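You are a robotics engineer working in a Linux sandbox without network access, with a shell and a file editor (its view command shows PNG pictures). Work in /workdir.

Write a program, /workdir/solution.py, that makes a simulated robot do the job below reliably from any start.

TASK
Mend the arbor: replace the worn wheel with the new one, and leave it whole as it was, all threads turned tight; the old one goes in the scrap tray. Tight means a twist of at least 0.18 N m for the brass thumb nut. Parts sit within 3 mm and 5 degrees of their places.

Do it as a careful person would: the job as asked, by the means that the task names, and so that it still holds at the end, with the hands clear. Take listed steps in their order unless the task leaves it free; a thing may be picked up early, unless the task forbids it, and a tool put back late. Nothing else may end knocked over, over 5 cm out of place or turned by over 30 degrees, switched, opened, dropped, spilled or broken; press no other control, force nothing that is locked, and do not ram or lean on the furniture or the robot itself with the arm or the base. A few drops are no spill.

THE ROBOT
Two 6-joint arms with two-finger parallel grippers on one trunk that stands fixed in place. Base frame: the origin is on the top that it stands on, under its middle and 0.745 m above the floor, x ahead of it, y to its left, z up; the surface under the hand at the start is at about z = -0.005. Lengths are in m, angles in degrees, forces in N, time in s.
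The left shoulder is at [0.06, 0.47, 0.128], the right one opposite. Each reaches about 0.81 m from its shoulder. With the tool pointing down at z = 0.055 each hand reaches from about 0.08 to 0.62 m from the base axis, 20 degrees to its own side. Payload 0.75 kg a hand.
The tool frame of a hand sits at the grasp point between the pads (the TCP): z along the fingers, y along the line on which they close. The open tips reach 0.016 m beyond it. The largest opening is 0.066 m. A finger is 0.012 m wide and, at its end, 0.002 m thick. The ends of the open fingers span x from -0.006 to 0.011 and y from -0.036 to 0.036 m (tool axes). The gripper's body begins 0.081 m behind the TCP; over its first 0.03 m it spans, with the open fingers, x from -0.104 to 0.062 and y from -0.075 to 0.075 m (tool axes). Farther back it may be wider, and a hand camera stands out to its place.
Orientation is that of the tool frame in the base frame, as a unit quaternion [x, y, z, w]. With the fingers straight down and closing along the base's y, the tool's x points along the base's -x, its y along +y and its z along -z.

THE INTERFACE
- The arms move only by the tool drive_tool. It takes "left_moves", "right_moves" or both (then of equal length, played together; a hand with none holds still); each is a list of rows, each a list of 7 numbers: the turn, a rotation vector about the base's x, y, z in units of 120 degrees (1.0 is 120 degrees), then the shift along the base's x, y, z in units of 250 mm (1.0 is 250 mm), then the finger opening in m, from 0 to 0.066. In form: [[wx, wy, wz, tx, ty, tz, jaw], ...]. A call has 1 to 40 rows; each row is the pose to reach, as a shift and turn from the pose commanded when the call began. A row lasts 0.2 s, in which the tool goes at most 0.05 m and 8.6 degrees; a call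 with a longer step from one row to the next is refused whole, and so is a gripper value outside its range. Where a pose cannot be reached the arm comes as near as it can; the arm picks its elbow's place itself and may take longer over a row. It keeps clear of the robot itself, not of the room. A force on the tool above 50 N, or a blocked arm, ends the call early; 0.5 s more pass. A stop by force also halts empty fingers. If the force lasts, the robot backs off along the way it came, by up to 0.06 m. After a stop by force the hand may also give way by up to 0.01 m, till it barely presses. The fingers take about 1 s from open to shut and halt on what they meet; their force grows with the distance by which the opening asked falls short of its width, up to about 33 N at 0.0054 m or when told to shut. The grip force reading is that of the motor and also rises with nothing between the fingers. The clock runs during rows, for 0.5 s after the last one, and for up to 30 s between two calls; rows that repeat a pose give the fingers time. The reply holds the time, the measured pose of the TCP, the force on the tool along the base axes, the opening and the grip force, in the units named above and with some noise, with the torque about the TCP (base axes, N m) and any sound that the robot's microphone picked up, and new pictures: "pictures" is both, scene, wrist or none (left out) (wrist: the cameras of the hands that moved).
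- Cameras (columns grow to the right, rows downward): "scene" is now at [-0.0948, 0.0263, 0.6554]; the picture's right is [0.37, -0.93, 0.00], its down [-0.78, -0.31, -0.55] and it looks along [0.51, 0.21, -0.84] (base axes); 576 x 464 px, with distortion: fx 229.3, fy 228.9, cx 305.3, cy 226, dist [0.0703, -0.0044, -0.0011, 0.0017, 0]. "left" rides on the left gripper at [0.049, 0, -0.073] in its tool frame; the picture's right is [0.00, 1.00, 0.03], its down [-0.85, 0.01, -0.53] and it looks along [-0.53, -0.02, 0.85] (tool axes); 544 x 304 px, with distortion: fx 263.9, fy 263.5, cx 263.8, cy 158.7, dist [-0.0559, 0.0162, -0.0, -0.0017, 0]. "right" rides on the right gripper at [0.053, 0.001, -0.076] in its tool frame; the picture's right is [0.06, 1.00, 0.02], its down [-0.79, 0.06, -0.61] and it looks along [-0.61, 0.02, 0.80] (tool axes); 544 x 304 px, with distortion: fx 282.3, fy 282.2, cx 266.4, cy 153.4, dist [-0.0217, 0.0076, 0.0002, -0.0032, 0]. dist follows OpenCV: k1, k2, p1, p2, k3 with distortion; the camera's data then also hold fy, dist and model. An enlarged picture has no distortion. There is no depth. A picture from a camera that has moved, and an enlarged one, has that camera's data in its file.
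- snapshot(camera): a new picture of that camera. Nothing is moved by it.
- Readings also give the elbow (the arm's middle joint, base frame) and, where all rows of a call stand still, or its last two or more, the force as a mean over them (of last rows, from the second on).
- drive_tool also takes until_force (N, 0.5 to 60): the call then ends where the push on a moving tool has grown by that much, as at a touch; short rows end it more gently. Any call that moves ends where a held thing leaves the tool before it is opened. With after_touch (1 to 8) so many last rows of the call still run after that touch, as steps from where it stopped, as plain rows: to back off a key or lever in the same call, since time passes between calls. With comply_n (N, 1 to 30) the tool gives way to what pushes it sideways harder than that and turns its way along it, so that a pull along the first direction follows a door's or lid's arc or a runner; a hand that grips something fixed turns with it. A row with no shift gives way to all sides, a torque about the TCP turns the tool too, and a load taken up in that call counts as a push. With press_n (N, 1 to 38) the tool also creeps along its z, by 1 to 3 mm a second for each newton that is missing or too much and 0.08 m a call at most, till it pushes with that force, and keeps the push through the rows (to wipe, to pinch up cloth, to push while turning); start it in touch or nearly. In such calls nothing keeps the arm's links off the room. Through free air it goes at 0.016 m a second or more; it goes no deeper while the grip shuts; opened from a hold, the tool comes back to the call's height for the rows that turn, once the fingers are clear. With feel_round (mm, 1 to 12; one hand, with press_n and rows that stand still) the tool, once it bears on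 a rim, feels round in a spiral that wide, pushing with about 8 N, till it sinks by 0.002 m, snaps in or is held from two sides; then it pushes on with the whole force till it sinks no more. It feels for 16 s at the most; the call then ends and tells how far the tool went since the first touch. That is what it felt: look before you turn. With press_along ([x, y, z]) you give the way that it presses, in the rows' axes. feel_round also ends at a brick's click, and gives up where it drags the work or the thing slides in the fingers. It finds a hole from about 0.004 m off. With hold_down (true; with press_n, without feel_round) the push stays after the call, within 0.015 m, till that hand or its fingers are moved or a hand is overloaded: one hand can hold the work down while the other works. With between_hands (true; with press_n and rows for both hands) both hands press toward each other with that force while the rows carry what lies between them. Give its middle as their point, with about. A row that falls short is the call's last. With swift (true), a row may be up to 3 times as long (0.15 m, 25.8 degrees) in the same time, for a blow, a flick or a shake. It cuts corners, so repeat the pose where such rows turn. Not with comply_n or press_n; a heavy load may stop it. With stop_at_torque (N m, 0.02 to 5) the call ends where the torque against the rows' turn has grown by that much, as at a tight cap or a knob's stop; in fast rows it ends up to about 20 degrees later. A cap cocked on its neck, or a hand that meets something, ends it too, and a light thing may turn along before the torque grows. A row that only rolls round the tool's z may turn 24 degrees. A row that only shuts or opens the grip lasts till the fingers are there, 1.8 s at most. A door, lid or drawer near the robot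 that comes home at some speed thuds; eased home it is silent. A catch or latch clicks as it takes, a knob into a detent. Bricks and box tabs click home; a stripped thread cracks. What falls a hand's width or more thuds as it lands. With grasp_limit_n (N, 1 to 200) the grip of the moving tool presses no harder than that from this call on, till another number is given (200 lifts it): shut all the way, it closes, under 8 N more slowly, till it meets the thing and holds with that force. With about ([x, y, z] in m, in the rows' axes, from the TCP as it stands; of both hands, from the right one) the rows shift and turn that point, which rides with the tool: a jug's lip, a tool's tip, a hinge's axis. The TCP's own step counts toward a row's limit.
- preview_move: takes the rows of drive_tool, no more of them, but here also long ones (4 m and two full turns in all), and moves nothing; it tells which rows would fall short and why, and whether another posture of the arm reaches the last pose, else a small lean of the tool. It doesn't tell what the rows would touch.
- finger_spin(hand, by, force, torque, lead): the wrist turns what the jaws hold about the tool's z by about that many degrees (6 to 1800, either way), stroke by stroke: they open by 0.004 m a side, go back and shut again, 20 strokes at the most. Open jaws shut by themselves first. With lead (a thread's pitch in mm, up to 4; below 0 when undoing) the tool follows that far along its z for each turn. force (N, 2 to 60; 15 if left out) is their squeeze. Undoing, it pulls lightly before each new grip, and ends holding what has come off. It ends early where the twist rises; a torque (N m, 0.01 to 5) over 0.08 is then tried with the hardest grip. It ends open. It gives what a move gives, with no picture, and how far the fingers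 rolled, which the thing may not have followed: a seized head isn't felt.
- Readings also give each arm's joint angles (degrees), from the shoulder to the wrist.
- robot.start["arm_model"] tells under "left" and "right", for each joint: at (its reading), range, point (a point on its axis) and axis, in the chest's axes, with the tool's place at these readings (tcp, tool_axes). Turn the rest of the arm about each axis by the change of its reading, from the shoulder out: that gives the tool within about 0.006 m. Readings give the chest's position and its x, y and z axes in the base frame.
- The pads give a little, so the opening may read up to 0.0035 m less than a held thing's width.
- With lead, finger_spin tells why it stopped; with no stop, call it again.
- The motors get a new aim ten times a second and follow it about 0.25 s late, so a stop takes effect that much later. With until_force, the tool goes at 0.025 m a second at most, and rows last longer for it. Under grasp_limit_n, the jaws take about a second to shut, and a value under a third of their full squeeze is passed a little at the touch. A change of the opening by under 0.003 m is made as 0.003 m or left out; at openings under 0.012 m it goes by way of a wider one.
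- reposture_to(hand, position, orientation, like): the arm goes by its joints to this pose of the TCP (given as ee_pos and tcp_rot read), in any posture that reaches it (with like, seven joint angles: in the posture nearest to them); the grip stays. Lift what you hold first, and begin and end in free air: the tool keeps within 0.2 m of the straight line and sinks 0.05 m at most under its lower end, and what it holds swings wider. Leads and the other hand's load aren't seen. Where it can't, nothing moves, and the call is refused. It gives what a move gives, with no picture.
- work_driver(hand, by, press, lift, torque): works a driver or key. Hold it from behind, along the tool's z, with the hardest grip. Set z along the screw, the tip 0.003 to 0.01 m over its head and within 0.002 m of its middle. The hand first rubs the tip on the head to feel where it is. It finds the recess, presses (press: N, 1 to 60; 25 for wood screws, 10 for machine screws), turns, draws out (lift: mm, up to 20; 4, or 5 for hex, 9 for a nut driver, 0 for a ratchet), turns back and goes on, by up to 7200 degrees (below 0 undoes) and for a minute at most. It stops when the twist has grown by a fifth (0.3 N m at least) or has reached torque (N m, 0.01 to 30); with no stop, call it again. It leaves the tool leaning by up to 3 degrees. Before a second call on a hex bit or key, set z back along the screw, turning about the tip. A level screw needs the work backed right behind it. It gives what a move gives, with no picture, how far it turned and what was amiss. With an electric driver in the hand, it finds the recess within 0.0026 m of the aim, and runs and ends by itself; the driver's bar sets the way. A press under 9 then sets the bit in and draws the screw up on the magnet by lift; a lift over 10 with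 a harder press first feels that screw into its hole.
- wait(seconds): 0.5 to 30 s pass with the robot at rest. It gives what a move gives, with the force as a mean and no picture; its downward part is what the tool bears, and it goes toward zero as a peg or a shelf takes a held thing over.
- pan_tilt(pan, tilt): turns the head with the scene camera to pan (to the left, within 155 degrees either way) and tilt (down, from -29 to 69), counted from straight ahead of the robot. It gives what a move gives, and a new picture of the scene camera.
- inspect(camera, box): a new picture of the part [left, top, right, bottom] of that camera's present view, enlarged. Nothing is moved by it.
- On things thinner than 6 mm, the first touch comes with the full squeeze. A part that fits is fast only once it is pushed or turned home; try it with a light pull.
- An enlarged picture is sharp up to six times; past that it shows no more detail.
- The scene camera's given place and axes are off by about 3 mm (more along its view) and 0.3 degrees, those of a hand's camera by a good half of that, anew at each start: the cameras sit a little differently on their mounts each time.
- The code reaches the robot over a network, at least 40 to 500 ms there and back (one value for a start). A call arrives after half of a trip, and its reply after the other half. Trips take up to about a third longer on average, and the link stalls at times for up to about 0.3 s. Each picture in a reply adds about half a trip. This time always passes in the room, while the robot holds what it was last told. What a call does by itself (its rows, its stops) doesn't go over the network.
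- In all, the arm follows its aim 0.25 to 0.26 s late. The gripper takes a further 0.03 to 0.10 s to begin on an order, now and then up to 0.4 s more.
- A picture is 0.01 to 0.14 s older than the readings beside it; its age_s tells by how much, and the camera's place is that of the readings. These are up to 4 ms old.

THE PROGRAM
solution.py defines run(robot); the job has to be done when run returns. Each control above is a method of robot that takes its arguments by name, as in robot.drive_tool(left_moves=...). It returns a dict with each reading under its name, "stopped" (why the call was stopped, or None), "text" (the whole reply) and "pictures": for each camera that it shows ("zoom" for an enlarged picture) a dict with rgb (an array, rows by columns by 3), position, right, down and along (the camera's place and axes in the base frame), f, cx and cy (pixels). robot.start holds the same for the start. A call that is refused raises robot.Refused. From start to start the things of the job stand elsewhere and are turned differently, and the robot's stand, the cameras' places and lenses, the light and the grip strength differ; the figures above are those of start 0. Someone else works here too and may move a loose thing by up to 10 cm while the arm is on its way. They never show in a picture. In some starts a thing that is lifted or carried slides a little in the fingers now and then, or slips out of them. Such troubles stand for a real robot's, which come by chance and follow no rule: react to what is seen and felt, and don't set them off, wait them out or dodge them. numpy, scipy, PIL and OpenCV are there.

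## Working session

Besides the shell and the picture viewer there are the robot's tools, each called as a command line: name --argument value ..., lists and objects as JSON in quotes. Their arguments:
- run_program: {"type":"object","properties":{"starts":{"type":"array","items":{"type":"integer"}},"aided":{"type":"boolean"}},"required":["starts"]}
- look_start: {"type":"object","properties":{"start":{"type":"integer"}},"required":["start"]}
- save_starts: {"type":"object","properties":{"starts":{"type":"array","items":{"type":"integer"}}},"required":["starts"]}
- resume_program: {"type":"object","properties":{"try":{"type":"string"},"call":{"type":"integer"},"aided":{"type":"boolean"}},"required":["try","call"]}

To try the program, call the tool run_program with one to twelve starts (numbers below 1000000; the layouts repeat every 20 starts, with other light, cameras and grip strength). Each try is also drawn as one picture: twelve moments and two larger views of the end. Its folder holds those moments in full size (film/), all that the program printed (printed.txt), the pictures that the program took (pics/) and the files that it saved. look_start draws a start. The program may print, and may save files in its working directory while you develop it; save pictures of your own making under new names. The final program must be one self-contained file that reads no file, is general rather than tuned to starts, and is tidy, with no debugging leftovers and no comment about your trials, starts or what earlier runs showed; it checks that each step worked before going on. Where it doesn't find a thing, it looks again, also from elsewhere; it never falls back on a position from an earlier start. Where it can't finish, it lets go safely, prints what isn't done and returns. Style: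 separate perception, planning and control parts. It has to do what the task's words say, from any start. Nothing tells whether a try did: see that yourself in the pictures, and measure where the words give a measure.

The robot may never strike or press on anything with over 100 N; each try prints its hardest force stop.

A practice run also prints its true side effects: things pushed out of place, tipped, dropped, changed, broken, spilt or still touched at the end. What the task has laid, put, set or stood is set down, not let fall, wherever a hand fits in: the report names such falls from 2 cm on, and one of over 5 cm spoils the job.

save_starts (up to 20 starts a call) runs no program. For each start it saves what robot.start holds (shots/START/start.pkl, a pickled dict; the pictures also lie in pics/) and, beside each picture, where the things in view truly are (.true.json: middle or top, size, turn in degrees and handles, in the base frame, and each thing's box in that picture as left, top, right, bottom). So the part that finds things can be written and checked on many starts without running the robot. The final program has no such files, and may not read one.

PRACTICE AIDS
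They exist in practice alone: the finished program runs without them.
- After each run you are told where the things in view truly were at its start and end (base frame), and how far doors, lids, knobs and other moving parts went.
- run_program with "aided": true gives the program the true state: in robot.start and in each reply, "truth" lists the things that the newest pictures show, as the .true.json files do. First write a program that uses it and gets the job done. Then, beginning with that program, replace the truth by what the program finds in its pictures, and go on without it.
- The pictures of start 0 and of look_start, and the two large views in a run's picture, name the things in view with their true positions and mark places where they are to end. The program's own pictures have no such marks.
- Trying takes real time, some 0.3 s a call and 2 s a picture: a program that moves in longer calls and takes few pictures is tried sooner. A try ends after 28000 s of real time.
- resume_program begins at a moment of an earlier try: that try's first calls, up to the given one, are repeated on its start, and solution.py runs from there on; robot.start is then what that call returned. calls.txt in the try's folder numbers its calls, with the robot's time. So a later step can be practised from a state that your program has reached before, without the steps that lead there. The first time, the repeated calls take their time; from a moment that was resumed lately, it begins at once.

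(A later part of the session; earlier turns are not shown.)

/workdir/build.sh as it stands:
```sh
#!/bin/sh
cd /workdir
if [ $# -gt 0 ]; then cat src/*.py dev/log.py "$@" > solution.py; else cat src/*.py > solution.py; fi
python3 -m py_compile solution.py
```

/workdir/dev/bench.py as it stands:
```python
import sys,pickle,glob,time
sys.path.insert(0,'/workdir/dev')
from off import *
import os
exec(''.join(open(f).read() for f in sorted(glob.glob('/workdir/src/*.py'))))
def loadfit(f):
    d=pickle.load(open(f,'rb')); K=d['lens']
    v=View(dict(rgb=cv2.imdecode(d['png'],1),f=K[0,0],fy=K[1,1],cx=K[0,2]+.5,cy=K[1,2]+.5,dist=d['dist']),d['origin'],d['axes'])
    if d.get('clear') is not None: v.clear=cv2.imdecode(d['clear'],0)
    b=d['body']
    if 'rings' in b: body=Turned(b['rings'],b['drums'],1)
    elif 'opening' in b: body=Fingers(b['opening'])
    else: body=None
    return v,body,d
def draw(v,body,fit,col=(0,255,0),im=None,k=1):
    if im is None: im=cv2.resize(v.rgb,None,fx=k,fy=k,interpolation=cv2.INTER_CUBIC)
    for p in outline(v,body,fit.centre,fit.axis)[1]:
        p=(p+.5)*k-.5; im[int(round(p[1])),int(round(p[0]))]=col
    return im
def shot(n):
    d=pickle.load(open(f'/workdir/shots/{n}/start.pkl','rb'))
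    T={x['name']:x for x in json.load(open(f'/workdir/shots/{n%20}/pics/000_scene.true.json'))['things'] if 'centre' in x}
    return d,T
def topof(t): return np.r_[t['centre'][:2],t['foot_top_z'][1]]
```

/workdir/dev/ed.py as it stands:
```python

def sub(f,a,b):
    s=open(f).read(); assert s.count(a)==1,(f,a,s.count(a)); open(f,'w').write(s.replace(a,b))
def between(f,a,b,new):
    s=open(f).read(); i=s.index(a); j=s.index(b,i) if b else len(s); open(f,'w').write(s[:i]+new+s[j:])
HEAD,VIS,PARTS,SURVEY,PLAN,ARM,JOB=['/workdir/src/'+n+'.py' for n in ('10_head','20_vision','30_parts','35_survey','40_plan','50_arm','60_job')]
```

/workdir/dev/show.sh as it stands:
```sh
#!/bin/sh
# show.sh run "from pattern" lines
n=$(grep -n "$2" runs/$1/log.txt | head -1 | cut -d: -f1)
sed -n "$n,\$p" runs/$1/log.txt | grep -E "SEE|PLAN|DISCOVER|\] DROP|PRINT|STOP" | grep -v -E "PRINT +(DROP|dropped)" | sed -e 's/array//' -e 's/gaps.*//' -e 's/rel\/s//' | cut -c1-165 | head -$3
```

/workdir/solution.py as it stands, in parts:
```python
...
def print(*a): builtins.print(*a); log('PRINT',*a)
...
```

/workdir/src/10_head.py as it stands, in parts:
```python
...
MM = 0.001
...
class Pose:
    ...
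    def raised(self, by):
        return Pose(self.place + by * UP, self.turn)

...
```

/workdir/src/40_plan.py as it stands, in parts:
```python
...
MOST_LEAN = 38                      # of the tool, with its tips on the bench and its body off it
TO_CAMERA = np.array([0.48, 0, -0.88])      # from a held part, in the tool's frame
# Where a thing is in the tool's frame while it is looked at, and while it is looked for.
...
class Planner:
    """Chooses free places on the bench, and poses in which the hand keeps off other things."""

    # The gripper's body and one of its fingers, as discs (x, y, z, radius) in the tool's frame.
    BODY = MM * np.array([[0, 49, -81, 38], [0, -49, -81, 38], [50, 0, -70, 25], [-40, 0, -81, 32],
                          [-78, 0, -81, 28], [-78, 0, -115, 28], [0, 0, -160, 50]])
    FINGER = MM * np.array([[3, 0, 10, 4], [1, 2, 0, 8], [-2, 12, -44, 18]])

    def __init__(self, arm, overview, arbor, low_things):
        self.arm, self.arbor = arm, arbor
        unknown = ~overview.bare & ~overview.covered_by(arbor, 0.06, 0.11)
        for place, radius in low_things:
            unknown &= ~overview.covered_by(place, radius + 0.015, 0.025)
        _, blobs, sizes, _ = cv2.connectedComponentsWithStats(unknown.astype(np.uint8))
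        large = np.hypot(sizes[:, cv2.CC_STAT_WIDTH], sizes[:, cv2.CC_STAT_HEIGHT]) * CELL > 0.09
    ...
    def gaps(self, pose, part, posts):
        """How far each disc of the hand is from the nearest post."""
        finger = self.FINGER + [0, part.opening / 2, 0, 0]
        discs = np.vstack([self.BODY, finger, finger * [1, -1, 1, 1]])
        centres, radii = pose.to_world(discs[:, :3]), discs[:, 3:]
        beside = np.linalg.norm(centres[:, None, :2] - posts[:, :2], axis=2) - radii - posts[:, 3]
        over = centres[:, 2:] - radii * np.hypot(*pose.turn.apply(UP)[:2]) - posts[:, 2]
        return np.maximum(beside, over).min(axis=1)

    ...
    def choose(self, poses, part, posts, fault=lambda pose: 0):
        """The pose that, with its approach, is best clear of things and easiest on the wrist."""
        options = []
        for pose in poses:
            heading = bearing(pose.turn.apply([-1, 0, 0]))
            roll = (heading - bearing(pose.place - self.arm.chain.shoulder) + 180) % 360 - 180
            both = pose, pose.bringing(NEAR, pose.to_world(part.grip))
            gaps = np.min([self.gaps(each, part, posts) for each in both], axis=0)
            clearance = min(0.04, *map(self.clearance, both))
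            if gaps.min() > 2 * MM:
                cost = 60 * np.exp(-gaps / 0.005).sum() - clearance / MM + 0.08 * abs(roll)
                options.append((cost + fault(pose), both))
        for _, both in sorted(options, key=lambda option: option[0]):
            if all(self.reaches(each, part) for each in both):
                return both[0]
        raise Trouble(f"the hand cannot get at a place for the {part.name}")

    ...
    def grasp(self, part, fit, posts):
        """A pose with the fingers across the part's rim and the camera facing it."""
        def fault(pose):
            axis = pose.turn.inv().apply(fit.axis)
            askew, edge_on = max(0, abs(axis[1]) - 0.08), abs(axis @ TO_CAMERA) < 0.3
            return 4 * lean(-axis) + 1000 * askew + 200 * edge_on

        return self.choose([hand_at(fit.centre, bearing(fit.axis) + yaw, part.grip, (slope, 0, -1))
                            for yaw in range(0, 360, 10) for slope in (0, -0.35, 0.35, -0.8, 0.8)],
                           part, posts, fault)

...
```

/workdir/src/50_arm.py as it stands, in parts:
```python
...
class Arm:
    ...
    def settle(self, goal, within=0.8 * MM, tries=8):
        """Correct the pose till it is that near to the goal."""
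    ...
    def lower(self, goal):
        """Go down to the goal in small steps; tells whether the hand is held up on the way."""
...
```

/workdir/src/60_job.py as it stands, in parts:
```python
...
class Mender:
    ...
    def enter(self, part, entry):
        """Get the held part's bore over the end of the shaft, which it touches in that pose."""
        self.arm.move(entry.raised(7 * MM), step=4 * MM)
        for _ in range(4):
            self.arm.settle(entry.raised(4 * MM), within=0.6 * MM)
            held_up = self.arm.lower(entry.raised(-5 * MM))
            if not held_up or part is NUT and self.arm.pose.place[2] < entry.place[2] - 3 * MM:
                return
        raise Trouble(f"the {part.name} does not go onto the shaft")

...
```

```bash
cd /workdir && python3 - <<'E'
exec(open('dev/ed.py').read())
sub(PLAN,"FINGER = MM * np.array([[3, 0, 10, 4], [1, 2, 0, 8], [-2, 12, -44, 18]])","FINGER = MM * np.array([[-2, 12, -44, 18], [1, 2, 0, 8], [3, 0, 16, 4]])")
sub(PLAN,'''        """How far each disc of the hand is from the nearest post."""
        finger = self.FINGER + [0, part.opening / 2, 0, 0]
        discs = np.vstack([self.BODY, finger, finger * [1, -1, 1, 1]])
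''','''        """How far each disc of the hand is from the nearest post; the two tips come last."""
        finger = self.FINGER + [0, part.opening / 2, 0, 0]
        discs = np.vstack([self.BODY, *([disc, disc * [1, -1, 1, 1]] for disc in finger)])
''')
sub(PLAN,"if gaps.min() > 2 * MM:","if gaps[:-2].min() > 2 * MM:")
sub(PLAN,"for yaw in range(0, 360, 10) for slope in (0, -0.35, 0.35, -0.8, 0.8)],","for yaw in range(0, 360, 10) for slope in SLOPES],")
sub(PLAN,"TO_CAMERA =","SLOPES = 0, -0.35, 0.35, -0.55, 0.55, -0.8, 0.8     # of the tool, that are tried for a grasp\nTO_CAMERA =")
E
time python3 /tmp/cov.py
```

```text
0 0.38 XXXXXXXX XXXXXXXX X44XXXXX 344X34XX 2222244X 222224XX 20000043
1 0.37 XXXXXXXX X4XX4444 444X4444 33X33333 22222222 22222222 00000000
2 0.48 XXXXXXXX XXX4444X X44X4444 X3333333 X2222222 X2222222 00000000
3 0.45 X4444444 X4444444 X3443444 33333333 42222222 00222222 00000000
4 0.39 XXXXXXXX XXXXXXXX X4444444 33334343 22222222 22222222 00000000
5 0.40 XXXXXXXX XXXXXXXX XXX4X44X 34443444 22222323 22222222 00020000
6 0.38 XXXXXXXX XXXXXXXX XX44X4X4 33333333 22222222 22222222 00000000
7 0.44 XXXXXXXX X4444444 X4434444 33333333 22222222 02222222 00000000
8 0.38 XXXXXXXX XXX4XXXX 44444444 33333333 22222222 22222222 00000000
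9 0.39 XXXXXXXX XXXXXXXX X4444444 33334333 22222222 22222222 00000000
10 0.39 XXXXXXXX X44444XX 444444XX 333344X3 222222X2 22222202 000000X2
11 0.51 XXXXXXXX XXXX4X4X XX444444 X3333333 X3222222 X2222222 X2000002
12 0.42 X444X444 X4444444 34444444 23334333 22222222 22222222 00000000
13 0.41 XXXXXXXX X4444444 44444444 23332333 22222222 22222202 00000000
14 0.37 XXXXXXXX 4444444X 444X4444 333X3323 222X2222 22000202 00000000
15 0.42 XXXXXXXX X4444444 X4444444 33334333 22222222 22222222 00000000
16 0.39 XXXXXXXX XXXXXXXX X4444444 33334333 22222222 22222222 00000000
17 0.42 XXXXXXXX X4444444 X4444444 33333333 22222222 22222222 00000000
18 0.45 XXXXXXXX X4444444 X4444444 33333333 22222222 22222222 00000000
19 0.44 XXXXXXXX X4444444 X4444444 33334333 22222222 22222222 00000000
real	0m47.924s
user	1m30.859s
sys	0m0.222s
```

```bash
cd /workdir && python3 - <<'E'
exec(open('dev/ed.py').read())
sub(JOB,'''        for _ in range(4):
            self.arm.settle(entry.raised(4 * MM), within=0.6 * MM)
            held_up = self.arm.lower(entry.raised(-5 * MM))
''','''        for x, y in (0, 0), (0, 0), (1, 0), (0, 1), (-1, 0), (0, -1):
            aim = Pose(entry.place + [1.2 * MM * x, 1.2 * MM * y, 0], entry.turn)
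            self.arm.settle(aim.raised(4 * MM), within=0.6 * MM)
            held_up = self.arm.lower(aim.raised(-5 * MM))
''')
E
python3 /tmp/t.py | head -20; ./build.sh dev/spy.py; cp -r src backup/src_028
```

```text
0  116/ -0/49 -100/ -0/19   34/ -0/19    4/ -0/13    7/ -0/37 trunk -2 29 [-21. 189.] [ 60. 171.] [252.  66.] 0.4
10   45/ -0/18    4/ -0/18  -19/ -0/44  -81/ -0/16   22/ -0/28 trunk -3 50 [261.  27.] [192. 204.] [  9. 192.] 0.4
14   34/ -0/25   15/ -0/13   70/ -0/27  -41/ -0/16  -23/ -0/25 trunk 11 82 [192.   9.] [ 84. 165.] [-48. 177.] 0.4
20  106/ -0/48  -25/ -0/17 -140/ -0/11    2/ -0/13    7/ -0/38 trunk -2 29 [-21. 189.] [183.   0.] [ 63. 168.] 0.4
30   18/ -0/16   16/ -0/21  -18/ -0/45  -79/ -0/16   22/ -0/33 trunk -5 50 [246.   9.] [177. 207.] [  3. 192.] 0.4
34   34/ -0/25  -74/ -0/21   79/ -0/27  -42/ -0/16  -23/ -0/28 trunk 9 82 [192.   9.] [ 84. 162.] [-45. 177.] 0.4
40  116/ -0/49   -0/ -0/14    4/ -0/11    3/ -0/13    7/ -0/36 trunk -0 29 [-21. 189.] [ 60. 174.] [189.   6.] 0.4
50   18/ -0/16    4/ -0/18  -19/ -0/44  -80/ -0/16  -38/ -0/47 trunk -3 50 [246.   9.] [192. 204.] [  9. 192.] 0.5
54   34/ -0/25   15/ -0/13   79/ -0/27  -42/ -0/16  -33/ -0/23 trunk 9 82 [192.   9.] [ 84. 165.] [-45. 177.] 0.4
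```

run_program --starts '[105,115,100,117,130,125,126,127,128,129,131,132]' --aided true

```text
start 105: the program ran to its end; ended at 858 s after 529 calls; force stops 0; side effects: none; picture: runs/028_start105/film.png
truly, at the start (base frame, m): new wheel middle [0.193, 0.278, 0.003], turned 90.0 degrees; felt wheel middle [0.274, 0.131, 0.084], turned -95.0 degrees; clamping flange middle [0.274, 0.131, 0.098], turned -95.0 degrees; brass thumb nut middle [0.274, 0.131, 0.115], turned -53.0 degrees; worn wheel middle [0.274, 0.131, 0.064], turned -95.0 degrees; scrap tray top [0.398, 0.282, -0.003], turned 76.0 degrees; brass bell middle [0.373, -0.407, 0.014], turned -130.0 degrees; gear shifter middle [0.253, -0.394, 0.0], turned -154.0 degrees; scrap tray middle [0.398, 0.282, 0.007], turned -104.0 degrees; lock ring middle [0.319, -0.304, -0.001], turned -143.0 degrees; vee block middle [0.274, 0.641, 0.011], turned -90.0 degrees; brake lever middle [0.419, -0.29, 0.047], turned -87.0 degrees; arbor leaflet middle [0.593, 0.256, 0.127], turned -91.0 degrees; handlebar leaflet middle [0.556, -0.315, 0.127], turned -95.0 degrees; spacer pillar middle [0.2, 0.652, 0.02], turned -97.0 degrees; blue bar end middle [0.165, -0.295, 0.005], turned -152.0 degrees
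truly, at the end (base frame, m): new wheel middle [0.275, 0.131, 0.064], turned 129.0 degrees; felt wheel middle [0.275, 0.131, 0.083], turned -95.0 degrees; clamping flange middle [0.274, 0.131, 0.098], turned -106.0 degrees; brass thumb nut middle [0.275, 0.131, 0.112], turned 142.0 degrees; worn wheel middle [0.399, 0.281, 0.007], turned -108.0 degrees; scrap tray top [0.4, 0.282, -0.003], turned 76.0 degrees; brass bell middle [0.373, -0.407, 0.014], turned -130.0 degrees; gear shifter middle [0.253, -0.394, 0.0], turned -154.0 degrees; arbor shaft middle [0.275, 0.131, 0.061], turned -96.0 degrees; scrap tray middle [0.4, 0.282, 0.007], turned -104.0 degrees; lock ring middle [0.319, -0.304, -0.001], turned -143.0 degrees; brake lever middle [0.419, -0.29, 0.047], turned -87.0 degrees; handlebar leaflet middle [0.556, -0.315, 0.127], turned -95.0 degrees; blue bar end middle [0.165, -0.295, 0.005], turned -152.0 degrees; lock ring middle [0.305, -0.242, -0.001], turned -52.0 degrees; vee block middle [0.274, 0.641, 0.011], turned -90.0 degrees
find the things
calibrate the arm
take off the thumb nut
take off the flange
take off the felt wheel
put the worn wheel in the scrap tray
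fit the new wheel
fit the felt wheel
fit the flange
fit the thumb nut
tighten the thumb nut
  with a twist of 0.52 N m
take the hand clear
The arbor is mended.

start 115: the program ran to its end; ended at 672 s after 513 calls; force stops 0; side effects: none; picture: runs/028_start115/film.png
truly, at the start (base frame, m): new wheel middle [0.164, 0.136, 0.001], turned 116.0 degrees; felt wheel middle [0.288, 0.123, 0.076], turned -86.0 degrees; clamping flange middle [0.288, 0.123, 0.089], turned -86.0 degrees; brass thumb nut middle [0.288, 0.123, 0.102], turned -86.0 degrees; worn wheel middle [0.288, 0.123, 0.058], turned -86.0 degrees; scrap tray top [0.28, 0.314, -0.004], turned 96.0 degrees; gear shifter middle [0.353, -0.482, -0.001], turned -46.0 degrees; brass bell middle [0.386, -0.394, 0.011], turned -70.0 degrees; blue bar end middle [0.228, -0.381, 0.004], turned -71.0 degrees; lock ring middle [0.299, -0.335, -0.003], turned -140.0 degrees; scrap tray middle [0.28, 0.314, 0.005], turned -84.0 degrees; brake lever middle [0.451, -0.306, 0.043], turned -143.0 degrees; arbor shaft middle [0.288, 0.123, 0.055], turned -86.0 degrees; arbor leaflet middle [0.583, 0.278, 0.131], turned -83.0 degrees; lock ring middle [0.309, -0.225, -0.003], turned -44.0 degrees; vee block middle [0.158, 0.624, 0.011], turned -129.0 degrees
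truly, at the end (base frame, m): new wheel middle [0.288, 0.123, 0.058], turned 126.0 degrees; felt wheel middle [0.288, 0.123, 0.076], turned -82.0 degrees; clamping flange middle [0.288, 0.123, 0.089], turned -86.0 degrees; brass thumb nut middle [0.288, 0.122, 0.102], turned 142.0 degrees; worn wheel middle [0.283, 0.309, 0.005], turned -79.0 degrees; scrap tray top [0.28, 0.314, -0.004], turned 96.0 degrees; scrap tray middle [0.28, 0.314, 0.005], turned -84.0 degrees; gear shifter middle [0.353, -0.482, -0.001], turned -46.0 degrees; brass bell middle [0.386, -0.394, 0.011], turned -70.0 degrees; blue bar end middle [0.228, -0.381, 0.004], turned -71.0 degrees; lock ring middle [0.299, -0.335, -0.003], turned -140.0 degrees; arbor shaft middle [0.288, 0.122, 0.055], turned -88.0 degrees; brake lever middle [0.451, -0.306, 0.043], turned -143.0 degrees; lock ring middle [0.309, -0.225, -0.003], turned -44.0 degrees; arbor leaflet middle [0.583, 0.278, 0.131], turned -83.0 degrees; vee block middle [0.158, 0.624, 0.011], turned -129.0 degrees
find the things
calibrate the arm
take off the thumb nut
take off the flange
take off the felt wheel
put the worn wheel in the scrap tray
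fit the new wheel
fit the felt wheel
fit the flange
fit the thumb nut
tighten the thumb nut
  with a twist of 0.42 N m
take the hand clear
The arbor is mended.

start 100: the program ran to its end; ended at 855 s after 503 calls; force stops 0; side effects: none; picture: runs/028_start100/film.png
truly, at the start (base frame, m): new wheel middle [0.067, 0.313, 0.005], turned 158.0 degrees; felt wheel middle [0.136, 0.094, 0.086], turned -77.0 degrees; clamping flange middle [0.136, 0.094, 0.1], turned -77.0 degrees; brass thumb nut middle [0.136, 0.094, 0.114], turned -77.0 degrees; worn wheel middle [0.136, 0.094, 0.066], turned -77.0 degrees; scrap tray top [0.184, 0.226, -0.001], turned 88.0 degrees; arbor leaflet middle [0.402, 0.28, 0.127], turned -77.0 degrees; gear shifter middle [0.289, -0.437, 0.002], turned -77.0 degrees; brass bell middle [0.401, -0.42, 0.015], turned -56.0 degrees; scrap tray middle [0.184, 0.226, 0.009], turned -92.0 degrees; blue bar end middle [0.195, -0.406, 0.007], turned -50.0 degrees; lock ring middle [0.322, -0.341, 0.0], turned -80.0 degrees; brake lever middle [0.385, -0.27, 0.049], turned -110.0 degrees; lock ring middle [0.25, -0.243, 0.0], turned -68.0 degrees; handlebar leaflet middle [0.54, -0.244, 0.127], turned -77.0 degrees; rubber grip middle [0.294, -0.033, 0.044], turned -82.0 degrees
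truly, at the end (base frame, m): new wheel middle [0.136, 0.094, 0.066], turned 179.0 degrees; felt wheel middle [0.136, 0.094, 0.086], turned -70.0 degrees; clamping flange middle [0.136, 0.094, 0.1], turned -81.0 degrees; brass thumb nut middle [0.136, 0.094, 0.114], turned -24.0 degrees; worn wheel middle [0.188, 0.225, 0.009], turned -37.0 degrees; scrap tray top [0.184, 0.225, -0.001], turned 88.0 degrees; arbor leaflet middle [0.402, 0.28, 0.127], turned -77.0 degrees; gear shifter middle [0.289, -0.437, 0.002], turned -77.0 degrees; brass bell middle [0.401, -0.42, 0.015], turned -56.0 degrees; blue bar end middle [0.195, -0.406, 0.007], turned -50.0 degrees; lock ring middle [0.322, -0.341, 0.0], turned -80.0 degrees; scrap tray middle [0.184, 0.225, 0.009], turned -92.0 degrees; brake lever middle [0.385, -0.27, 0.049], turned -110.0 degrees; arbor shaft middle [0.136, 0.094, 0.063], turned -79.0 degrees; lock ring middle [0.25, -0.243, 0.0], turned -68.0 degrees; handlebar leaflet middle [0.54, -0.244, 0.127], turned -77.0 degrees
find the things
calibrate the arm
take off the thumb nut
take off the flange
take off the felt wheel
put the worn wheel in the scrap tray
fit the new wheel
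fit the felt wheel
fit the flange
fit the thumb nut
tighten the thumb nut
  with a twist of 0.46 N m
take the hand clear
The arbor is mended.

start 117: the program ran to its end; ended at 599 s after 506 calls; force stops 0; side effects: none; picture: runs/028_start117/film.png
truly, at the start (base frame, m): new wheel middle [0.168, 0.16, 0.008], turned -45.0 degrees; felt wheel middle [0.272, 0.102, 0.078], turned -88.0 degrees; clamping flange middle [0.272, 0.102, 0.091], turned -88.0 degrees; brass thumb nut middle [0.272, 0.102, 0.105], turned -31.0 degrees; worn wheel middle [0.272, 0.102, 0.061], turned -88.0 degrees; scrap tray top [0.314, 0.283, 0.003], turned 116.0 degrees; scrap tray middle [0.314, 0.283, 0.012], turned -64.0 degrees; gear shifter middle [0.311, -0.435, 0.006], turned -96.0 degrees; brass bell middle [0.383, -0.404, 0.018], turned -137.0 degrees; lock ring middle [0.303, -0.349, 0.004], turned -68.0 degrees; blue bar end middle [0.225, -0.333, 0.011], turned -110.0 degrees; arbor leaflet middle [0.56, 0.297, 0.128], turned -92.0 degrees; brake lever middle [0.427, -0.326, 0.051], turned -73.0 degrees; vee block middle [0.184, 0.619, 0.018], turned -88.0 degrees; spacer pillar middle [0.122, 0.622, 0.026], turned -91.0 degrees; lock ring middle [0.345, -0.244, 0.004], turned -101.0 degrees
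truly, at the end (base frame, m): new wheel middle [0.273, 0.102, 0.061], turned -36.0 degrees; felt wheel middle [0.272, 0.102, 0.078], turned -95.0 degrees; clamping flange middle [0.273, 0.102, 0.091], turned -108.0 degrees; brass thumb nut middle [0.272, 0.102, 0.103], turned -70.0 degrees; worn wheel middle [0.316, 0.278, 0.011], turned -61.0 degrees; scrap tray top [0.315, 0.282, 0.003], turned 116.0 degrees; gear shifter middle [0.311, -0.435, 0.006], turned -96.0 degrees; brass bell middle [0.383, -0.404, 0.018], turned -137.0 degrees; scrap tray middle [0.315, 0.282, 0.012], turned -64.0 degrees; lock ring middle [0.303, -0.349, 0.004], turned -68.0 degrees; blue bar end middle [0.225, -0.333, 0.011], turned -110.0 degrees; brake lever middle [0.427, -0.326, 0.051], turned -73.0 degrees; arbor shaft middle [0.272, 0.102, 0.058], turned -89.0 degrees; lock ring middle [0.345, -0.244, 0.004], turned -101.0 degrees; arbor leaflet middle [0.56, 0.297, 0.128], turned -92.0 degrees; vee block middle [0.184, 0.619, 0.018], turned -88.0 degrees
find the things
calibrate the arm
take off the thumb nut
take off the flange
take off the felt wheel
put the worn wheel in the scrap tray
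fit the new wheel
fit the felt wheel
fit the flange
fit the thumb nut
tighten the thumb nut
  with a twist of 0.44 N m
take the hand clear
The arbor is mended.

start 130: the program ran to its end; ended at 770 s after 515 calls; force stops 0; side effects: none; picture: runs/028_start130/film.png
truly, at the start (base frame, m): new wheel middle [0.092, 0.244, 0.0], turned -28.0 degrees; felt wheel middle [0.166, 0.092, 0.072], turned -89.0 degrees; clamping flange middle [0.166, 0.092, 0.085], turned -89.0 degrees; brass thumb nut middle [0.166, 0.092, 0.099], turned -128.0 degrees; worn wheel middle [0.166, 0.092, 0.055], turned -89.0 degrees; scrap tray top [0.295, 0.189, -0.005], turned 88.0 degrees; brass bell middle [0.281, -0.478, 0.01], turned -51.0 degrees; brake lever middle [0.278, -0.353, 0.04], turned -97.0 degrees; gear shifter middle [0.189, -0.462, -0.002], turned -100.0 degrees; handlebar leaflet middle [0.492, -0.323, 0.12], turned -89.0 degrees; arbor leaflet middle [0.463, 0.267, 0.12], turned -91.0 degrees; lock ring middle [0.204, -0.363, -0.004], turned -89.0 degrees; blue bar end middle [0.124, -0.332, 0.002], turned -63.0 degrees; lock ring middle [0.169, -0.3, -0.004], turned -55.0 degrees; vee block middle [0.143, 0.621, 0.008], turned -90.0 degrees; jig leaflet middle [0.355, 0.811, 0.12], turned -71.0 degrees
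truly, at the end (base frame, m): new wheel middle [0.166, 0.091, 0.055], turned -55.0 degrees; felt wheel middle [0.165, 0.092, 0.072], turned -93.0 degrees; clamping flange middle [0.166, 0.092, 0.085], turned -90.0 degrees; brass thumb nut middle [0.166, 0.091, 0.098], turned 173.0 degrees; worn wheel middle [0.3, 0.192, 0.004], turned -131.0 degrees; scrap tray top [0.295, 0.189, -0.005], turned 88.0 degrees; brass bell middle [0.281, -0.478, 0.01], turned -51.0 degrees; brake lever middle [0.278, -0.353, 0.04], turned -97.0 degrees; arbor leaflet middle [0.463, 0.267, 0.12], turned -91.0 degrees; gear shifter middle [0.189, -0.462, -0.002], turned -100.0 degrees; handlebar leaflet middle [0.492, -0.323, 0.12], turned -89.0 degrees; lock ring middle [0.204, -0.363, -0.004], turned -89.0 degrees; scrap tray middle [0.295, 0.189, 0.004], turned -92.0 degrees; blue bar end middle [0.124, -0.332, 0.002], turned -63.0 degrees; lock ring middle [0.169, -0.3, -0.004], turned -55.0 degrees; arbor shaft middle [0.166, 0.091, 0.052], turned -90.0 degrees
find the things
calibrate the arm
take off the thumb nut
take off the flange
take off the felt wheel
  stopped in row 6 (left hand): the held thing left the tool; the commanded pose is now the measured one; trying again
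put the worn wheel in the scrap tray
fit the new wheel
fit the felt wheel
fit the flange
fit the thumb nut
tighten the thumb nut
  with a twist of 0.39 N m
take the hand clear
The arbor is mended.

start 125: the program ran to its end; ended at 705 s after 516 calls; force stops 0; side effects: none; picture: runs/028_start125/film.png
truly, at the start (base frame, m): new wheel middle [0.193, 0.278, 0.003], turned 90.0 degrees; felt wheel middle [0.274, 0.131, 0.084], turned -95.0 degrees; clamping flange middle [0.274, 0.131, 0.098], turned -95.0 degrees; brass thumb nut middle [0.274, 0.131, 0.115], turned -53.0 degrees; worn wheel middle [0.274, 0.131, 0.064], turned -95.0 degrees; scrap tray top [0.398, 0.282, -0.003], turned 76.0 degrees; arbor shaft middle [0.274, 0.131, 0.061], turned -95.0 degrees; brass bell middle [0.373, -0.407, 0.014], turned -130.0 degrees; scrap tray middle [0.398, 0.282, 0.007], turned -104.0 degrees; gear shifter middle [0.253, -0.394, 0.0], turned -154.0 degrees; lock ring middle [0.319, -0.304, -0.001], turned -143.0 degrees; brake lever middle [0.419, -0.29, 0.047], turned -87.0 degrees; handlebar leaflet middle [0.556, -0.315, 0.127], turned -95.0 degrees; arbor leaflet middle [0.593, 0.256, 0.127], turned -91.0 degrees; blue bar end middle [0.165, -0.295, 0.005], turned -152.0 degrees; lock ring middle [0.305, -0.242, -0.001], turned -52.0 degrees
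truly, at the end (base frame, m): new wheel middle [0.274, 0.131, 0.064], turned 59.0 degrees; felt wheel middle [0.274, 0.132, 0.084], turned -85.0 degrees; clamping flange middle [0.275, 0.131, 0.098], turned -98.0 degrees; brass thumb nut middle [0.275, 0.131, 0.112], turned 141.0 degrees; worn wheel middle [0.399, 0.281, 0.007], turned -107.0 degrees; scrap tray top [0.398, 0.282, -0.003], turned 76.0 degrees; brass bell middle [0.373, -0.407, 0.014], turned -130.0 degrees; gear shifter middle [0.253, -0.394, 0.0], turned -154.0 degrees; arbor shaft middle [0.275, 0.131, 0.061], turned -96.0 degrees; scrap tray middle [0.398, 0.282, 0.007], turned -104.0 degrees; lock ring middle [0.319, -0.304, -0.001], turned -143.0 degrees; brake lever middle [0.419, -0.29, 0.047], turned -87.0 degrees; handlebar leaflet middle [0.556, -0.315, 0.127], turned -95.0 degrees; blue bar end middle [0.165, -0.295, 0.005], turned -152.0 degrees; lock ring middle [0.305, -0.242, -0.001], turned -52.0 degrees; vee block middle [0.274, 0.641, 0.011], turned -90.0 degrees
find the things
calibrate the arm
take off the thumb nut
take off the flange
take off the felt wheel
put the worn wheel in the scrap tray
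fit the new wheel
fit the felt wheel
fit the flange
fit the thumb nut
tighten the thumb nut
  with a twist of 0.44 N m
take the hand clear
The arbor is mended.

start 126: the program ran to its end; ended at 612 s after 491 calls; force stops 0; side effects: none; picture: runs/028_start126/film.png
truly, at the start (base frame, m): new wheel middle [0.156, 0.152, 0.008], turned -115.0 degrees; felt wheel middle [0.235, 0.136, 0.088], turned -82.0 degrees; clamping flange middle [0.235, 0.136, 0.102], turned -82.0 degrees; brass thumb nut middle [0.235, 0.136, 0.116], turned -82.0 degrees; worn wheel middle [0.235, 0.136, 0.069], turned -82.0 degrees; scrap tray top [0.296, 0.287, 0.003], turned -109.0 degrees; arbor leaflet middle [0.485, 0.402, 0.13], turned -74.0 degrees; scrap tray middle [0.296, 0.287, 0.013], turned 71.0 degrees; gear shifter middle [0.354, -0.465, 0.005], turned -83.0 degrees; blue bar end middle [0.214, -0.356, 0.01], turned -65.0 degrees; brass bell middle [0.412, -0.36, 0.017], turned -112.0 degrees; lock ring middle [0.264, -0.328, 0.004], turned -67.0 degrees; lock ring middle [0.275, -0.263, 0.004], turned -37.0 degrees; brake lever middle [0.457, -0.25, 0.048], turned -39.0 degrees; handlebar leaflet middle [0.607, -0.238, 0.13], turned -82.0 degrees
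truly, at the end (base frame, m): new wheel middle [0.235, 0.136, 0.069], turned -130.0 degrees; felt wheel middle [0.235, 0.136, 0.088], turned -85.0 degrees; clamping flange middle [0.235, 0.136, 0.102], turned -91.0 degrees; brass thumb nut middle [0.235, 0.136, 0.116], turned 170.0 degrees; worn wheel middle [0.297, 0.284, 0.013], turned -81.0 degrees; scrap tray top [0.296, 0.287, 0.003], turned -109.0 degrees; gear shifter middle [0.354, -0.465, 0.005], turned -83.0 degrees; scrap tray middle [0.296, 0.287, 0.013], turned 71.0 degrees; arbor leaflet middle [0.485, 0.402, 0.13], turned -74.0 degrees; blue bar end middle [0.214, -0.356, 0.01], turned -65.0 degrees; brass bell middle [0.412, -0.36, 0.017], turned -112.0 degrees; arbor shaft middle [0.235, 0.136, 0.066], turned -84.0 degrees; lock ring middle [0.264, -0.328, 0.004], turned -67.0 degrees; lock ring middle [0.275, -0.263, 0.004], turned -37.0 degrees; brake lever middle [0.457, -0.25, 0.048], turned -39.0 degrees; handlebar leaflet middle [0.607, -0.238, 0.13], turned -82.0 degrees
find the things
calibrate the arm
take off the thumb nut
take off the flange
take off the felt wheel
put the worn wheel in the scrap tray
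fit the new wheel
fit the felt wheel
fit the flange
fit the thumb nut
tighten the thumb nut
  with a twist of 0.43 N m
take the hand clear
The arbor is mended.

start 127: the program ran to its end; ended at 702 s after 477 calls; force stops 0; side effects: none; picture: runs/028_start127/film.png
truly, at the start (base frame, m): new wheel middle [0.255, 0.212, 0.003], turned 56.0 degrees; felt wheel middle [0.291, 0.098, 0.073], turned -83.0 degrees; clamping flange middle [0.291, 0.098, 0.085], turned -83.0 degrees; brass thumb nut middle [0.291, 0.098, 0.1], turned 137.0 degrees; worn wheel middle [0.291, 0.098, 0.056], turned -83.0 degrees; scrap tray top [0.36, 0.295, -0.002], turned 86.0 degrees; scrap tray middle [0.36, 0.295, 0.008], turned -94.0 degrees; blue bar end middle [0.275, -0.391, 0.006], turned -116.0 degrees; gear shifter middle [0.406, -0.462, 0.001], turned -87.0 degrees; lock ring middle [0.357, -0.351, -0.001], turned -31.0 degrees; lock ring middle [0.427, -0.365, -0.001], turned -113.0 degrees; brass bell middle [0.496, -0.439, 0.014], turned -57.0 degrees; arbor leaflet middle [0.574, 0.221, 0.123], turned -79.0 degrees; vee block middle [0.182, 0.586, 0.012], turned -45.0 degrees; brake lever middle [0.42, -0.247, 0.046], turned -24.0 degrees; vee block middle [0.185, 0.668, 0.012], turned -122.0 degrees
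truly, at the end (base frame, m): new wheel middle [0.291, 0.097, 0.056], turned 26.0 degrees; felt wheel middle [0.291, 0.097, 0.073], turned -89.0 degrees; clamping flange middle [0.291, 0.097, 0.085], turned -79.0 degrees; brass thumb nut middle [0.291, 0.098, 0.097], turned 17.0 degrees; worn wheel middle [0.364, 0.295, 0.007], turned -79.0 degrees; scrap tray top [0.36, 0.295, -0.002], turned 86.0 degrees; blue bar end middle [0.275, -0.391, 0.006], turned -116.0 degrees; gear shifter middle [0.406, -0.462, 0.001], turned -87.0 degrees; scrap tray middle [0.36, 0.295, 0.008], turned -94.0 degrees; lock ring middle [0.357, -0.351, -0.001], turned -31.0 degrees; lock ring middle [0.427, -0.365, -0.001], turned -113.0 degrees; brass bell middle [0.496, -0.439, 0.014], turned -57.0 degrees; arbor shaft middle [0.291, 0.098, 0.053], turned -84.0 degrees; vee block middle [0.182, 0.586, 0.012], turned -45.0 degrees; brake lever middle [0.42, -0.247, 0.046], turned -24.0 degrees; arbor leaflet middle [0.574, 0.221, 0.123], turned -79.0 degrees
find the things
calibrate the arm
take off the thumb nut
take off the flange
take off the felt wheel
put the worn wheel in the scrap tray
fit the new wheel
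fit the felt wheel
fit the flange
fit the thumb nut
tighten the thumb nut
  with a twist of 0.45 N m
take the hand clear
The arbor is mended.

start 128: the program ran to its end; ended at 852 s after 658 calls; force stops 0; side effects: none; picture: runs/028_start128/film.png
truly, at the start (base frame, m): new wheel middle [0.059, 0.289, 0.003], turned -63.0 degrees; felt wheel middle [0.203, 0.119, 0.08], turned -86.0 degrees; clamping flange middle [0.203, 0.119, 0.094], turned -86.0 degrees; brass thumb nut middle [0.203, 0.119, 0.107], turned -86.0 degrees; worn wheel middle [0.203, 0.119, 0.062], turned -86.0 degrees; scrap tray top [0.207, 0.261, -0.002], turned 91.0 degrees; arbor leaflet middle [0.492, 0.306, 0.128], turned -88.0 degrees; gear shifter middle [0.293, -0.458, 0.001], turned -90.0 degrees; brass bell middle [0.354, -0.381, 0.015], turned -60.0 degrees; lock ring middle [0.281, -0.343, -0.001], turned -97.0 degrees; scrap tray middle [0.207, 0.261, 0.006], turned -89.0 degrees; brake lever middle [0.347, -0.236, 0.049], turned -125.0 degrees; blue bar end middle [0.166, -0.298, 0.006], turned -74.0 degrees; vee block middle [0.145, 0.633, 0.013], turned -70.0 degrees; handlebar leaflet middle [0.549, -0.279, 0.128], turned -86.0 degrees; lock ring middle [0.228, -0.253, -0.001], turned -59.0 degrees
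truly, at the end (base frame, m): new wheel middle [0.203, 0.119, 0.062], turned -30.0 degrees; felt wheel middle [0.203, 0.119, 0.08], turned -83.0 degrees; clamping flange middle [0.203, 0.119, 0.094], turned -103.0 degrees; brass thumb nut middle [0.203, 0.119, 0.107], turned -76.0 degrees; worn wheel middle [0.211, 0.258, 0.007], turned -46.0 degrees; scrap tray top [0.207, 0.261, -0.002], turned 91.0 degrees; gear shifter middle [0.293, -0.458, 0.001], turned -90.0 degrees; brass bell middle [0.354, -0.381, 0.015], turned -60.0 degrees; arbor leaflet middle [0.492, 0.306, 0.128], turned -88.0 degrees; scrap tray middle [0.207, 0.261, 0.006], turned -89.0 degrees; lock ring middle [0.281, -0.343, -0.001], turned -97.0 degrees; arbor shaft middle [0.203, 0.119, 0.059], turned -87.0 degrees; brake lever middle [0.347, -0.236, 0.049], turned -125.0 degrees; blue bar end middle [0.166, -0.298, 0.006], turned -74.0 degrees; handlebar leaflet middle [0.549, -0.279, 0.128], turned -86.0 degrees; lock ring middle [0.228, -0.253, -0.001], turned -59.0 degrees
find the things
calibrate the arm
take off the thumb nut
  stopped in row 4 (left hand): the held thing left the tool; the commanded pose is now the measured one; trying again
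  stopped in row 8 (left hand): the held thing left the tool; the commanded pose is now the measured one; trying again
take off the flange
take off the felt wheel
put the worn wheel in the scrap tray
fit the new wheel
fit the felt wheel
fit the flange
fit the thumb nut
tighten the thumb nut
  with a twist of 0.55 N m
take the hand clear
The arbor is mended.

start 129: the program ran to its end; ended at 653 s after 529 calls; force stops 0; side effects: none; picture: runs/028_start129/film.png
truly, at the start (base frame, m): new wheel middle [0.15, 0.274, 0.004], turned 32.0 degrees; felt wheel middle [0.229, 0.12, 0.082], turned -88.0 degrees; clamping flange middle [0.229, 0.12, 0.096], turned -88.0 degrees; brass thumb nut middle [0.229, 0.12, 0.112], turned 109.0 degrees; worn wheel middle [0.229, 0.12, 0.063], turned -88.0 degrees; scrap tray top [0.295, 0.239, -0.002], turned -90.0 degrees; gear shifter middle [0.287, -0.469, 0.002], turned -89.0 degrees; brass bell middle [0.361, -0.377, 0.016], turned -92.0 degrees; lock ring middle [0.308, -0.33, 0.0], turned -142.0 degrees; blue bar end middle [0.204, -0.309, 0.007], turned -73.0 degrees; brake lever middle [0.412, -0.273, 0.051], turned -98.0 degrees; scrap tray middle [0.295, 0.239, 0.007], turned 90.0 degrees; handlebar leaflet middle [0.566, -0.285, 0.122], turned -88.0 degrees; lock ring middle [0.333, -0.231, 0.0], turned -66.0 degrees; vee block middle [0.195, 0.643, 0.011], turned -77.0 degrees
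truly, at the end (base frame, m): new wheel middle [0.229, 0.12, 0.063], turned 83.0 degrees; felt wheel middle [0.229, 0.12, 0.082], turned -66.0 degrees; clamping flange middle [0.229, 0.12, 0.096], turned -90.0 degrees; brass thumb nut middle [0.229, 0.12, 0.109], turned -87.0 degrees; worn wheel middle [0.293, 0.239, 0.008], turned -73.0 degrees; scrap tray top [0.296, 0.238, -0.002], turned -90.0 degrees; gear shifter middle [0.287, -0.469, 0.002], turned -89.0 degrees; brass bell middle [0.361, -0.377, 0.016], turned -92.0 degrees; scrap tray middle [0.296, 0.238, 0.007], turned 90.0 degrees; arbor shaft middle [0.229, 0.12, 0.06], turned -89.0 degrees; lock ring middle [0.308, -0.33, 0.0], turned -142.0 degrees; blue bar end middle [0.204, -0.309, 0.007], turned -73.0 degrees; brake lever middle [0.412, -0.273, 0.051], turned -98.0 degrees; arbor leaflet middle [0.512, 0.148, 0.122], turned -80.0 degrees; handlebar leaflet middle [0.566, -0.285, 0.122], turned -88.0 degrees; lock ring middle [0.333, -0.231, 0.0], turned -66.0 degrees
find the things
calibrate the arm
take off the thumb nut
take off the flange
take off the felt wheel
put the worn wheel in the scrap tray
fit the new wheel
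fit the felt wheel
fit the flange
fit the thumb nut
tighten the thumb nut
  with a twist of 0.41 N m
take the hand clear
The arbor is mended.

start 131: the program ran to its end; ended at 704 s after 579 calls; force stops 0; side effects: none; picture: runs/028_start131/film.png
truly, at the start (base frame, m): new wheel middle [0.303, 0.118, 0.002], turned -63.0 degrees; felt wheel middle [0.287, 0.015, 0.079], turned -99.0 degrees; clamping flange middle [0.287, 0.015, 0.092], turned -99.0 degrees; brass thumb nut middle [0.287, 0.015, 0.106], turned 60.0 degrees; worn wheel middle [0.287, 0.015, 0.06], turned -99.0 degrees; scrap tray top [0.414, 0.256, -0.004], turned -31.0 degrees; rubber grip middle [0.406, -0.179, 0.037], turned -60.0 degrees; scrap tray middle [0.414, 0.256, 0.005], turned 149.0 degrees; end plug middle [0.253, -0.147, 0.003], turned 38.0 degrees; arbor leaflet middle [0.603, 0.165, 0.116], turned -106.0 degrees; vee block middle [0.327, 0.541, 0.011], turned -103.0 degrees; lock ring middle [0.311, -0.382, -0.003], turned -60.0 degrees; brake lever middle [0.373, -0.417, 0.042], turned -110.0 degrees; vee block middle [0.346, 0.612, 0.011], turned -109.0 degrees; spacer pillar middle [0.161, 0.579, 0.019], turned -45.0 degrees
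truly, at the end (base frame, m): new wheel middle [0.287, 0.015, 0.06], turned -69.0 degrees; felt wheel middle [0.287, 0.015, 0.079], turned -100.0 degrees; clamping flange middle [0.287, 0.015, 0.092], turned -93.0 degrees; brass thumb nut middle [0.287, 0.015, 0.106], turned -60.0 degrees; worn wheel middle [0.409, 0.252, 0.006], turned -105.0 degrees; scrap tray top [0.414, 0.256, -0.004], turned -31.0 degrees; lock ring middle [0.311, -0.382, -0.003], turned -60.0 degrees; blue bar end middle [0.186, -0.413, 0.004], turned -77.0 degrees; brake lever middle [0.373, -0.417, 0.042], turned -110.0 degrees; lock ring middle [0.257, -0.464, -0.003], turned -127.0 degrees; brass bell middle [0.347, -0.511, 0.011], turned -90.0 degrees; rubber grip middle [0.406, -0.179, 0.037], turned -60.0 degrees; vee block middle [0.327, 0.541, 0.011], turned -103.0 degrees; scrap tray middle [0.414, 0.256, 0.005], turned 149.0 degrees; end plug middle [0.253, -0.147, 0.003], turned 38.0 degrees; handlebar leaflet middle [0.536, -0.45, 0.116], turned -99.0 degrees
find the things
calibrate the arm
take off the thumb nut
take off the flange
take off the felt wheel
put the worn wheel in the scrap tray
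fit the new wheel
fit the felt wheel
fit the flange
fit the thumb nut
tighten the thumb nut
  with a twist of 0.48 N m
take the hand clear
The arbor is mended.

start 132: the program ran to its end; ended at 819 s after 556 calls; force stops 0; side effects: none; picture: runs/028_start132/film.png
truly, at the start (base frame, m): new wheel middle [0.205, 0.268, 0.007], turned 169.0 degrees; felt wheel middle [0.304, 0.125, 0.077], turned -99.0 degrees; clamping flange middle [0.304, 0.125, 0.09], turned -99.0 degrees; brass thumb nut middle [0.304, 0.125, 0.105], turned -112.0 degrees; worn wheel middle [0.304, 0.125, 0.06], turned -99.0 degrees; scrap tray top [0.419, 0.323, 0.003], turned 80.0 degrees; brass bell middle [0.384, -0.47, 0.018], turned -144.0 degrees; gear shifter middle [0.25, -0.425, 0.006], turned -99.0 degrees; blue bar end middle [0.169, -0.36, 0.01], turned -67.0 degrees; scrap tray middle [0.419, 0.323, 0.012], turned -100.0 degrees; lock ring middle [0.228, -0.33, 0.004], turned -98.0 degrees; brake lever middle [0.404, -0.286, 0.05], turned -106.0 degrees; arbor shaft middle [0.304, 0.125, 0.058], turned -99.0 degrees; handlebar leaflet middle [0.555, -0.339, 0.138], turned -99.0 degrees; lock ring middle [0.293, -0.264, 0.004], turned -85.0 degrees; arbor leaflet middle [0.619, 0.173, 0.138], turned -96.0 degrees
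truly, at the end (base frame, m): new wheel middle [0.304, 0.125, 0.06], turned 140.0 degrees; felt wheel middle [0.304, 0.125, 0.077], turned -101.0 degrees; clamping flange middle [0.304, 0.125, 0.09], turned -104.0 degrees; brass thumb nut middle [0.304, 0.124, 0.102], turned -130.0 degrees; worn wheel middle [0.429, 0.321, 0.011], turned -105.0 degrees; scrap tray top [0.419, 0.323, 0.003], turned 80.0 degrees; brass bell middle [0.384, -0.47, 0.018], turned -144.0 degrees; gear shifter middle [0.25, -0.425, 0.006], turned -99.0 degrees; blue bar end middle [0.169, -0.36, 0.01], turned -67.0 degrees; lock ring middle [0.228, -0.33, 0.004], turned -98.0 degrees; arbor shaft middle [0.304, 0.124, 0.058], turned -100.0 degrees; brake lever middle [0.404, -0.286, 0.05], turned -106.0 degrees; scrap tray middle [0.419, 0.323, 0.012], turned -100.0 degrees; handlebar leaflet middle [0.555, -0.339, 0.138], turned -99.0 degrees; lock ring middle [0.293, -0.264, 0.004], turned -85.0 degrees; vee block middle [0.279, 0.631, 0.016], turned -67.0 degrees
find the things
calibrate the arm
take off the thumb nut
take off the flange
take off the felt wheel
put the worn wheel in the scrap tray
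fit the new wheel
fit the felt wheel
fit the flange
fit the thumb nut
tighten the thumb nut
  with a twist of 0.42 N m
take the hand clear
The arbor is mended.
```

```bash
cd /workdir && diff -r src backup/src_028 && ./build.sh && awk 'length>100{print FILENAME": "FNR": "length}' src/*.py; python3 -m pyflakes solution.py 2>&1 | head; grep -n -i -E "truth|open\(|pickle|start [0-9]|trial|debug|todo" solution.py; python3 - <<'E'
import ast,re
s=open('/workdir/solution.py').read(); t=ast.parse(s)
names=set()
for n in ast.walk(t):
    if isinstance(n,(ast.FunctionDef,ast.ClassDef)): names.add(n.name)
    if isinstance(n,ast.Name) and isinstance(n.ctx,ast.Store): names.add(n.id)
    if isinstance(n,ast.Attribute) and isinstance(n.ctx,ast.Store): names.add(n.attr)
    if isinstance(n,ast.alias): names.add(n.asname or n.name)
print([n for n in names if len(re.findall(r'\b'+n+r'\b',s))<2])
E
dev/show.sh 028_start128 "held thing left" 30
```

```text
src/20_vision.py: 162: 101
python3.13: No module named pyflakes
514:    def in_the_open(self, radius):
525:                * self.in_the_open(0.05))
530:        return colour * share(~self.bare, disc(part.radius)) * self.in_the_open(part.radius)
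536:        best, found, weight = 0.45, None, self.in_the_open(0.08)
['__add__']
[153]   d 4 t 209.8 [201.6 110.9 153.2] F [0.9, -0.1, -2.1] M [-0.08, 0.02, -0.01] w 0.0 9.1 J6 5.2 STOP stopped in row 4 (left hand): the held thing left the tool; 
[153] PRINT   stopped in row 4 (left hand): the held thing left the tool; the commanded pose is now the measured one; trying again
[173]    PLAN [181.  157.9 163.9] yaw -60 pitch -0 
[176]    DISCOVER 48 thumb nut [206.  114.6  13.9] None [([0.203, 0.119, 0.117], 0, -146.0)]
[176]    PLAN [178.8 160.6 277.6] yaw -60 pitch -0 
[178]    DISCOVER 49 thumb nut [203.8 117.3 127.6] (([204.3, 116.2, 120. ]), 0, 0.93) [([0.203, 0.119, 0.117], 0, -146.0)]
[178]    PLAN [179.3 159.5 270. ] yaw -60 pitch -0 
[180]    DISCOVER 50 thumb nut [204.3 116.2 120. ] (([204.2, 116.4, 121.1]), 1, 0.98) [([0.203, 0.119, 0.117], 0, -146.0)]
[182]    SEE thumb nut  [ 0.1  0.5 31.1] local [-10.4  -0.1  46.8] [-0.1 -0.5] sup 0.97 ([0.203, 0.119, 0.117], 0, -146.0) lean 1
[184]    SEE thumb nut  [ 0.4  0.2 31.1] local [-12.4   0.8  45.9] [ 0.1 -0.7] sup 0.97 ([0.203, 0.119, 0.117], 0, -146.0) lean 1
[186]    SEE thumb nut  [ 0.3  0.6 31.2] local [ 2.5  0.6 29. ] [0.2 0. ] sup 0.96 ([0.203, 0.119, 0.117], 0, -146.0) lean 0
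[192]   d 11 t 255.9 [216.6 124.4 133.4] F [0.5, 0.1, 0.2] M [0.06, 0.04, 0.06] w 0.0 25.1 J6 -46.9 STOP stopped in row 8 (left hand): the held thing left the tool; 
[192] PRINT   stopped in row 8 (left hand): the held thing left the tool; the commanded pose is now the measured one; trying again
[196]    SEE thumb nut  [ 0.   0.1 30.6] local [-12.8   0.1  49. ] [ 0.1 -0.5] sup 0.96 ([0.203, 0.119, 0.117], 0, -162.0) lean 0
[198]    SEE thumb nut  [-0.1  0.4 30.9] local [ 2.2  1.  29.6] [-0.  -0.1] sup 0.93 ([0.203, 0.119, 0.117], 0, -162.0) lean 0
[208]    SEE thumb nut  [ 0.6 -0.6 31. ] local [3.3 0.1 9.4] [ 0.2 -0.1] sup 0.91 ([0.204, 0.118, 0.118], 0, 157.0) lean 0
[219]    SEE thumb nut  [ 0.1 -0.4 30.9] local [ 2.   0.1 10.7] [-0.1 -0.4] sup 0.96 ([0.203, 0.119, 0.118], 0, 116.0) lean 0
[223]    SEE thumb nut  [ 0.4 -0.3 31.1] local [-12.1   1.2  51.4] [-0.3 -0.4] sup 0.97 ([0.203, 0.119, 0.117], 0, 116.0) lean 0
[226]    SEE thumb nut  [ 0.4  0.4 30.9] local [ 3.9 -0.7 32.8] [-0.1 -0.2] sup 0.93 ([0.203, 0.119, 0.117], 0, 116.0) lean 0
[233]    SEE thumb nut  [ 0.1  0.6 50.3] local [3.2 0.1 9.6] [-0.2 -0.3] sup 0.91 ([0.203, 0.119, 0.137], 0, 116.0) lean 1
[235]    PLAN [230.    0.5  15.3] yaw -50 pitch -0 
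[239]    SEE thumb nut  [  24.9 -111.6  -41.6] local [3.2 0.1 9.5] [-0.1 -0.1] sup 0.80 ([0.227, 0.005, 0.044], 0, 134.0) lean 0
[254]    SEE thumb nut  [  24.1 -113.8  -82.2] local [ 1.9 -0.1 39.9] [ 0.8 -0.4] sup 0.74 ([0.226, 0.003, 0.002], 0, 134.0) lean 1
[254] PRINT take off the flange
[258]    SEE flange  [-0.2  1.   6. ] local [-11.2   0.6  51.8] [-1.2 -0.3] sup 0.90 ([0.203, 0.119, 0.094], 0, -83.0) lean 0
[261]    SEE flange  [0.1 0.9 5.6] local [ 1.4 -0.6 35.8] [ 0.2 -0.1] sup 0.85 ([0.203, 0.119, 0.094], 0, -83.0) lean 0
[268]    SEE flange  [ 0.1  0.9 42.5] local [ 1.7  0.1 13.2] [ 0.  -0.1] sup 0.91 ([0.203, 0.12, 0.132], 0, -83.0) lean 0
[269]    PLAN [102.5 166.3  13. ] yaw -70 pitch -0 
[273]    SEE flange  [-101.4   49.6  -46.2] local [ 1.9  0.2 12.9] [-0.5 -0.2] sup 0.81 ([0.101, 0.169, 0.042], 0, -85.0) lean 0
[289]    SEE flange  [-100.9   48.2  -88.5] local [ 2.6  0.6 48.4] [-0.8  0.2] sup 0.78 ([0.101, 0.167, -0.001], 0, -85.0) lean 1
```

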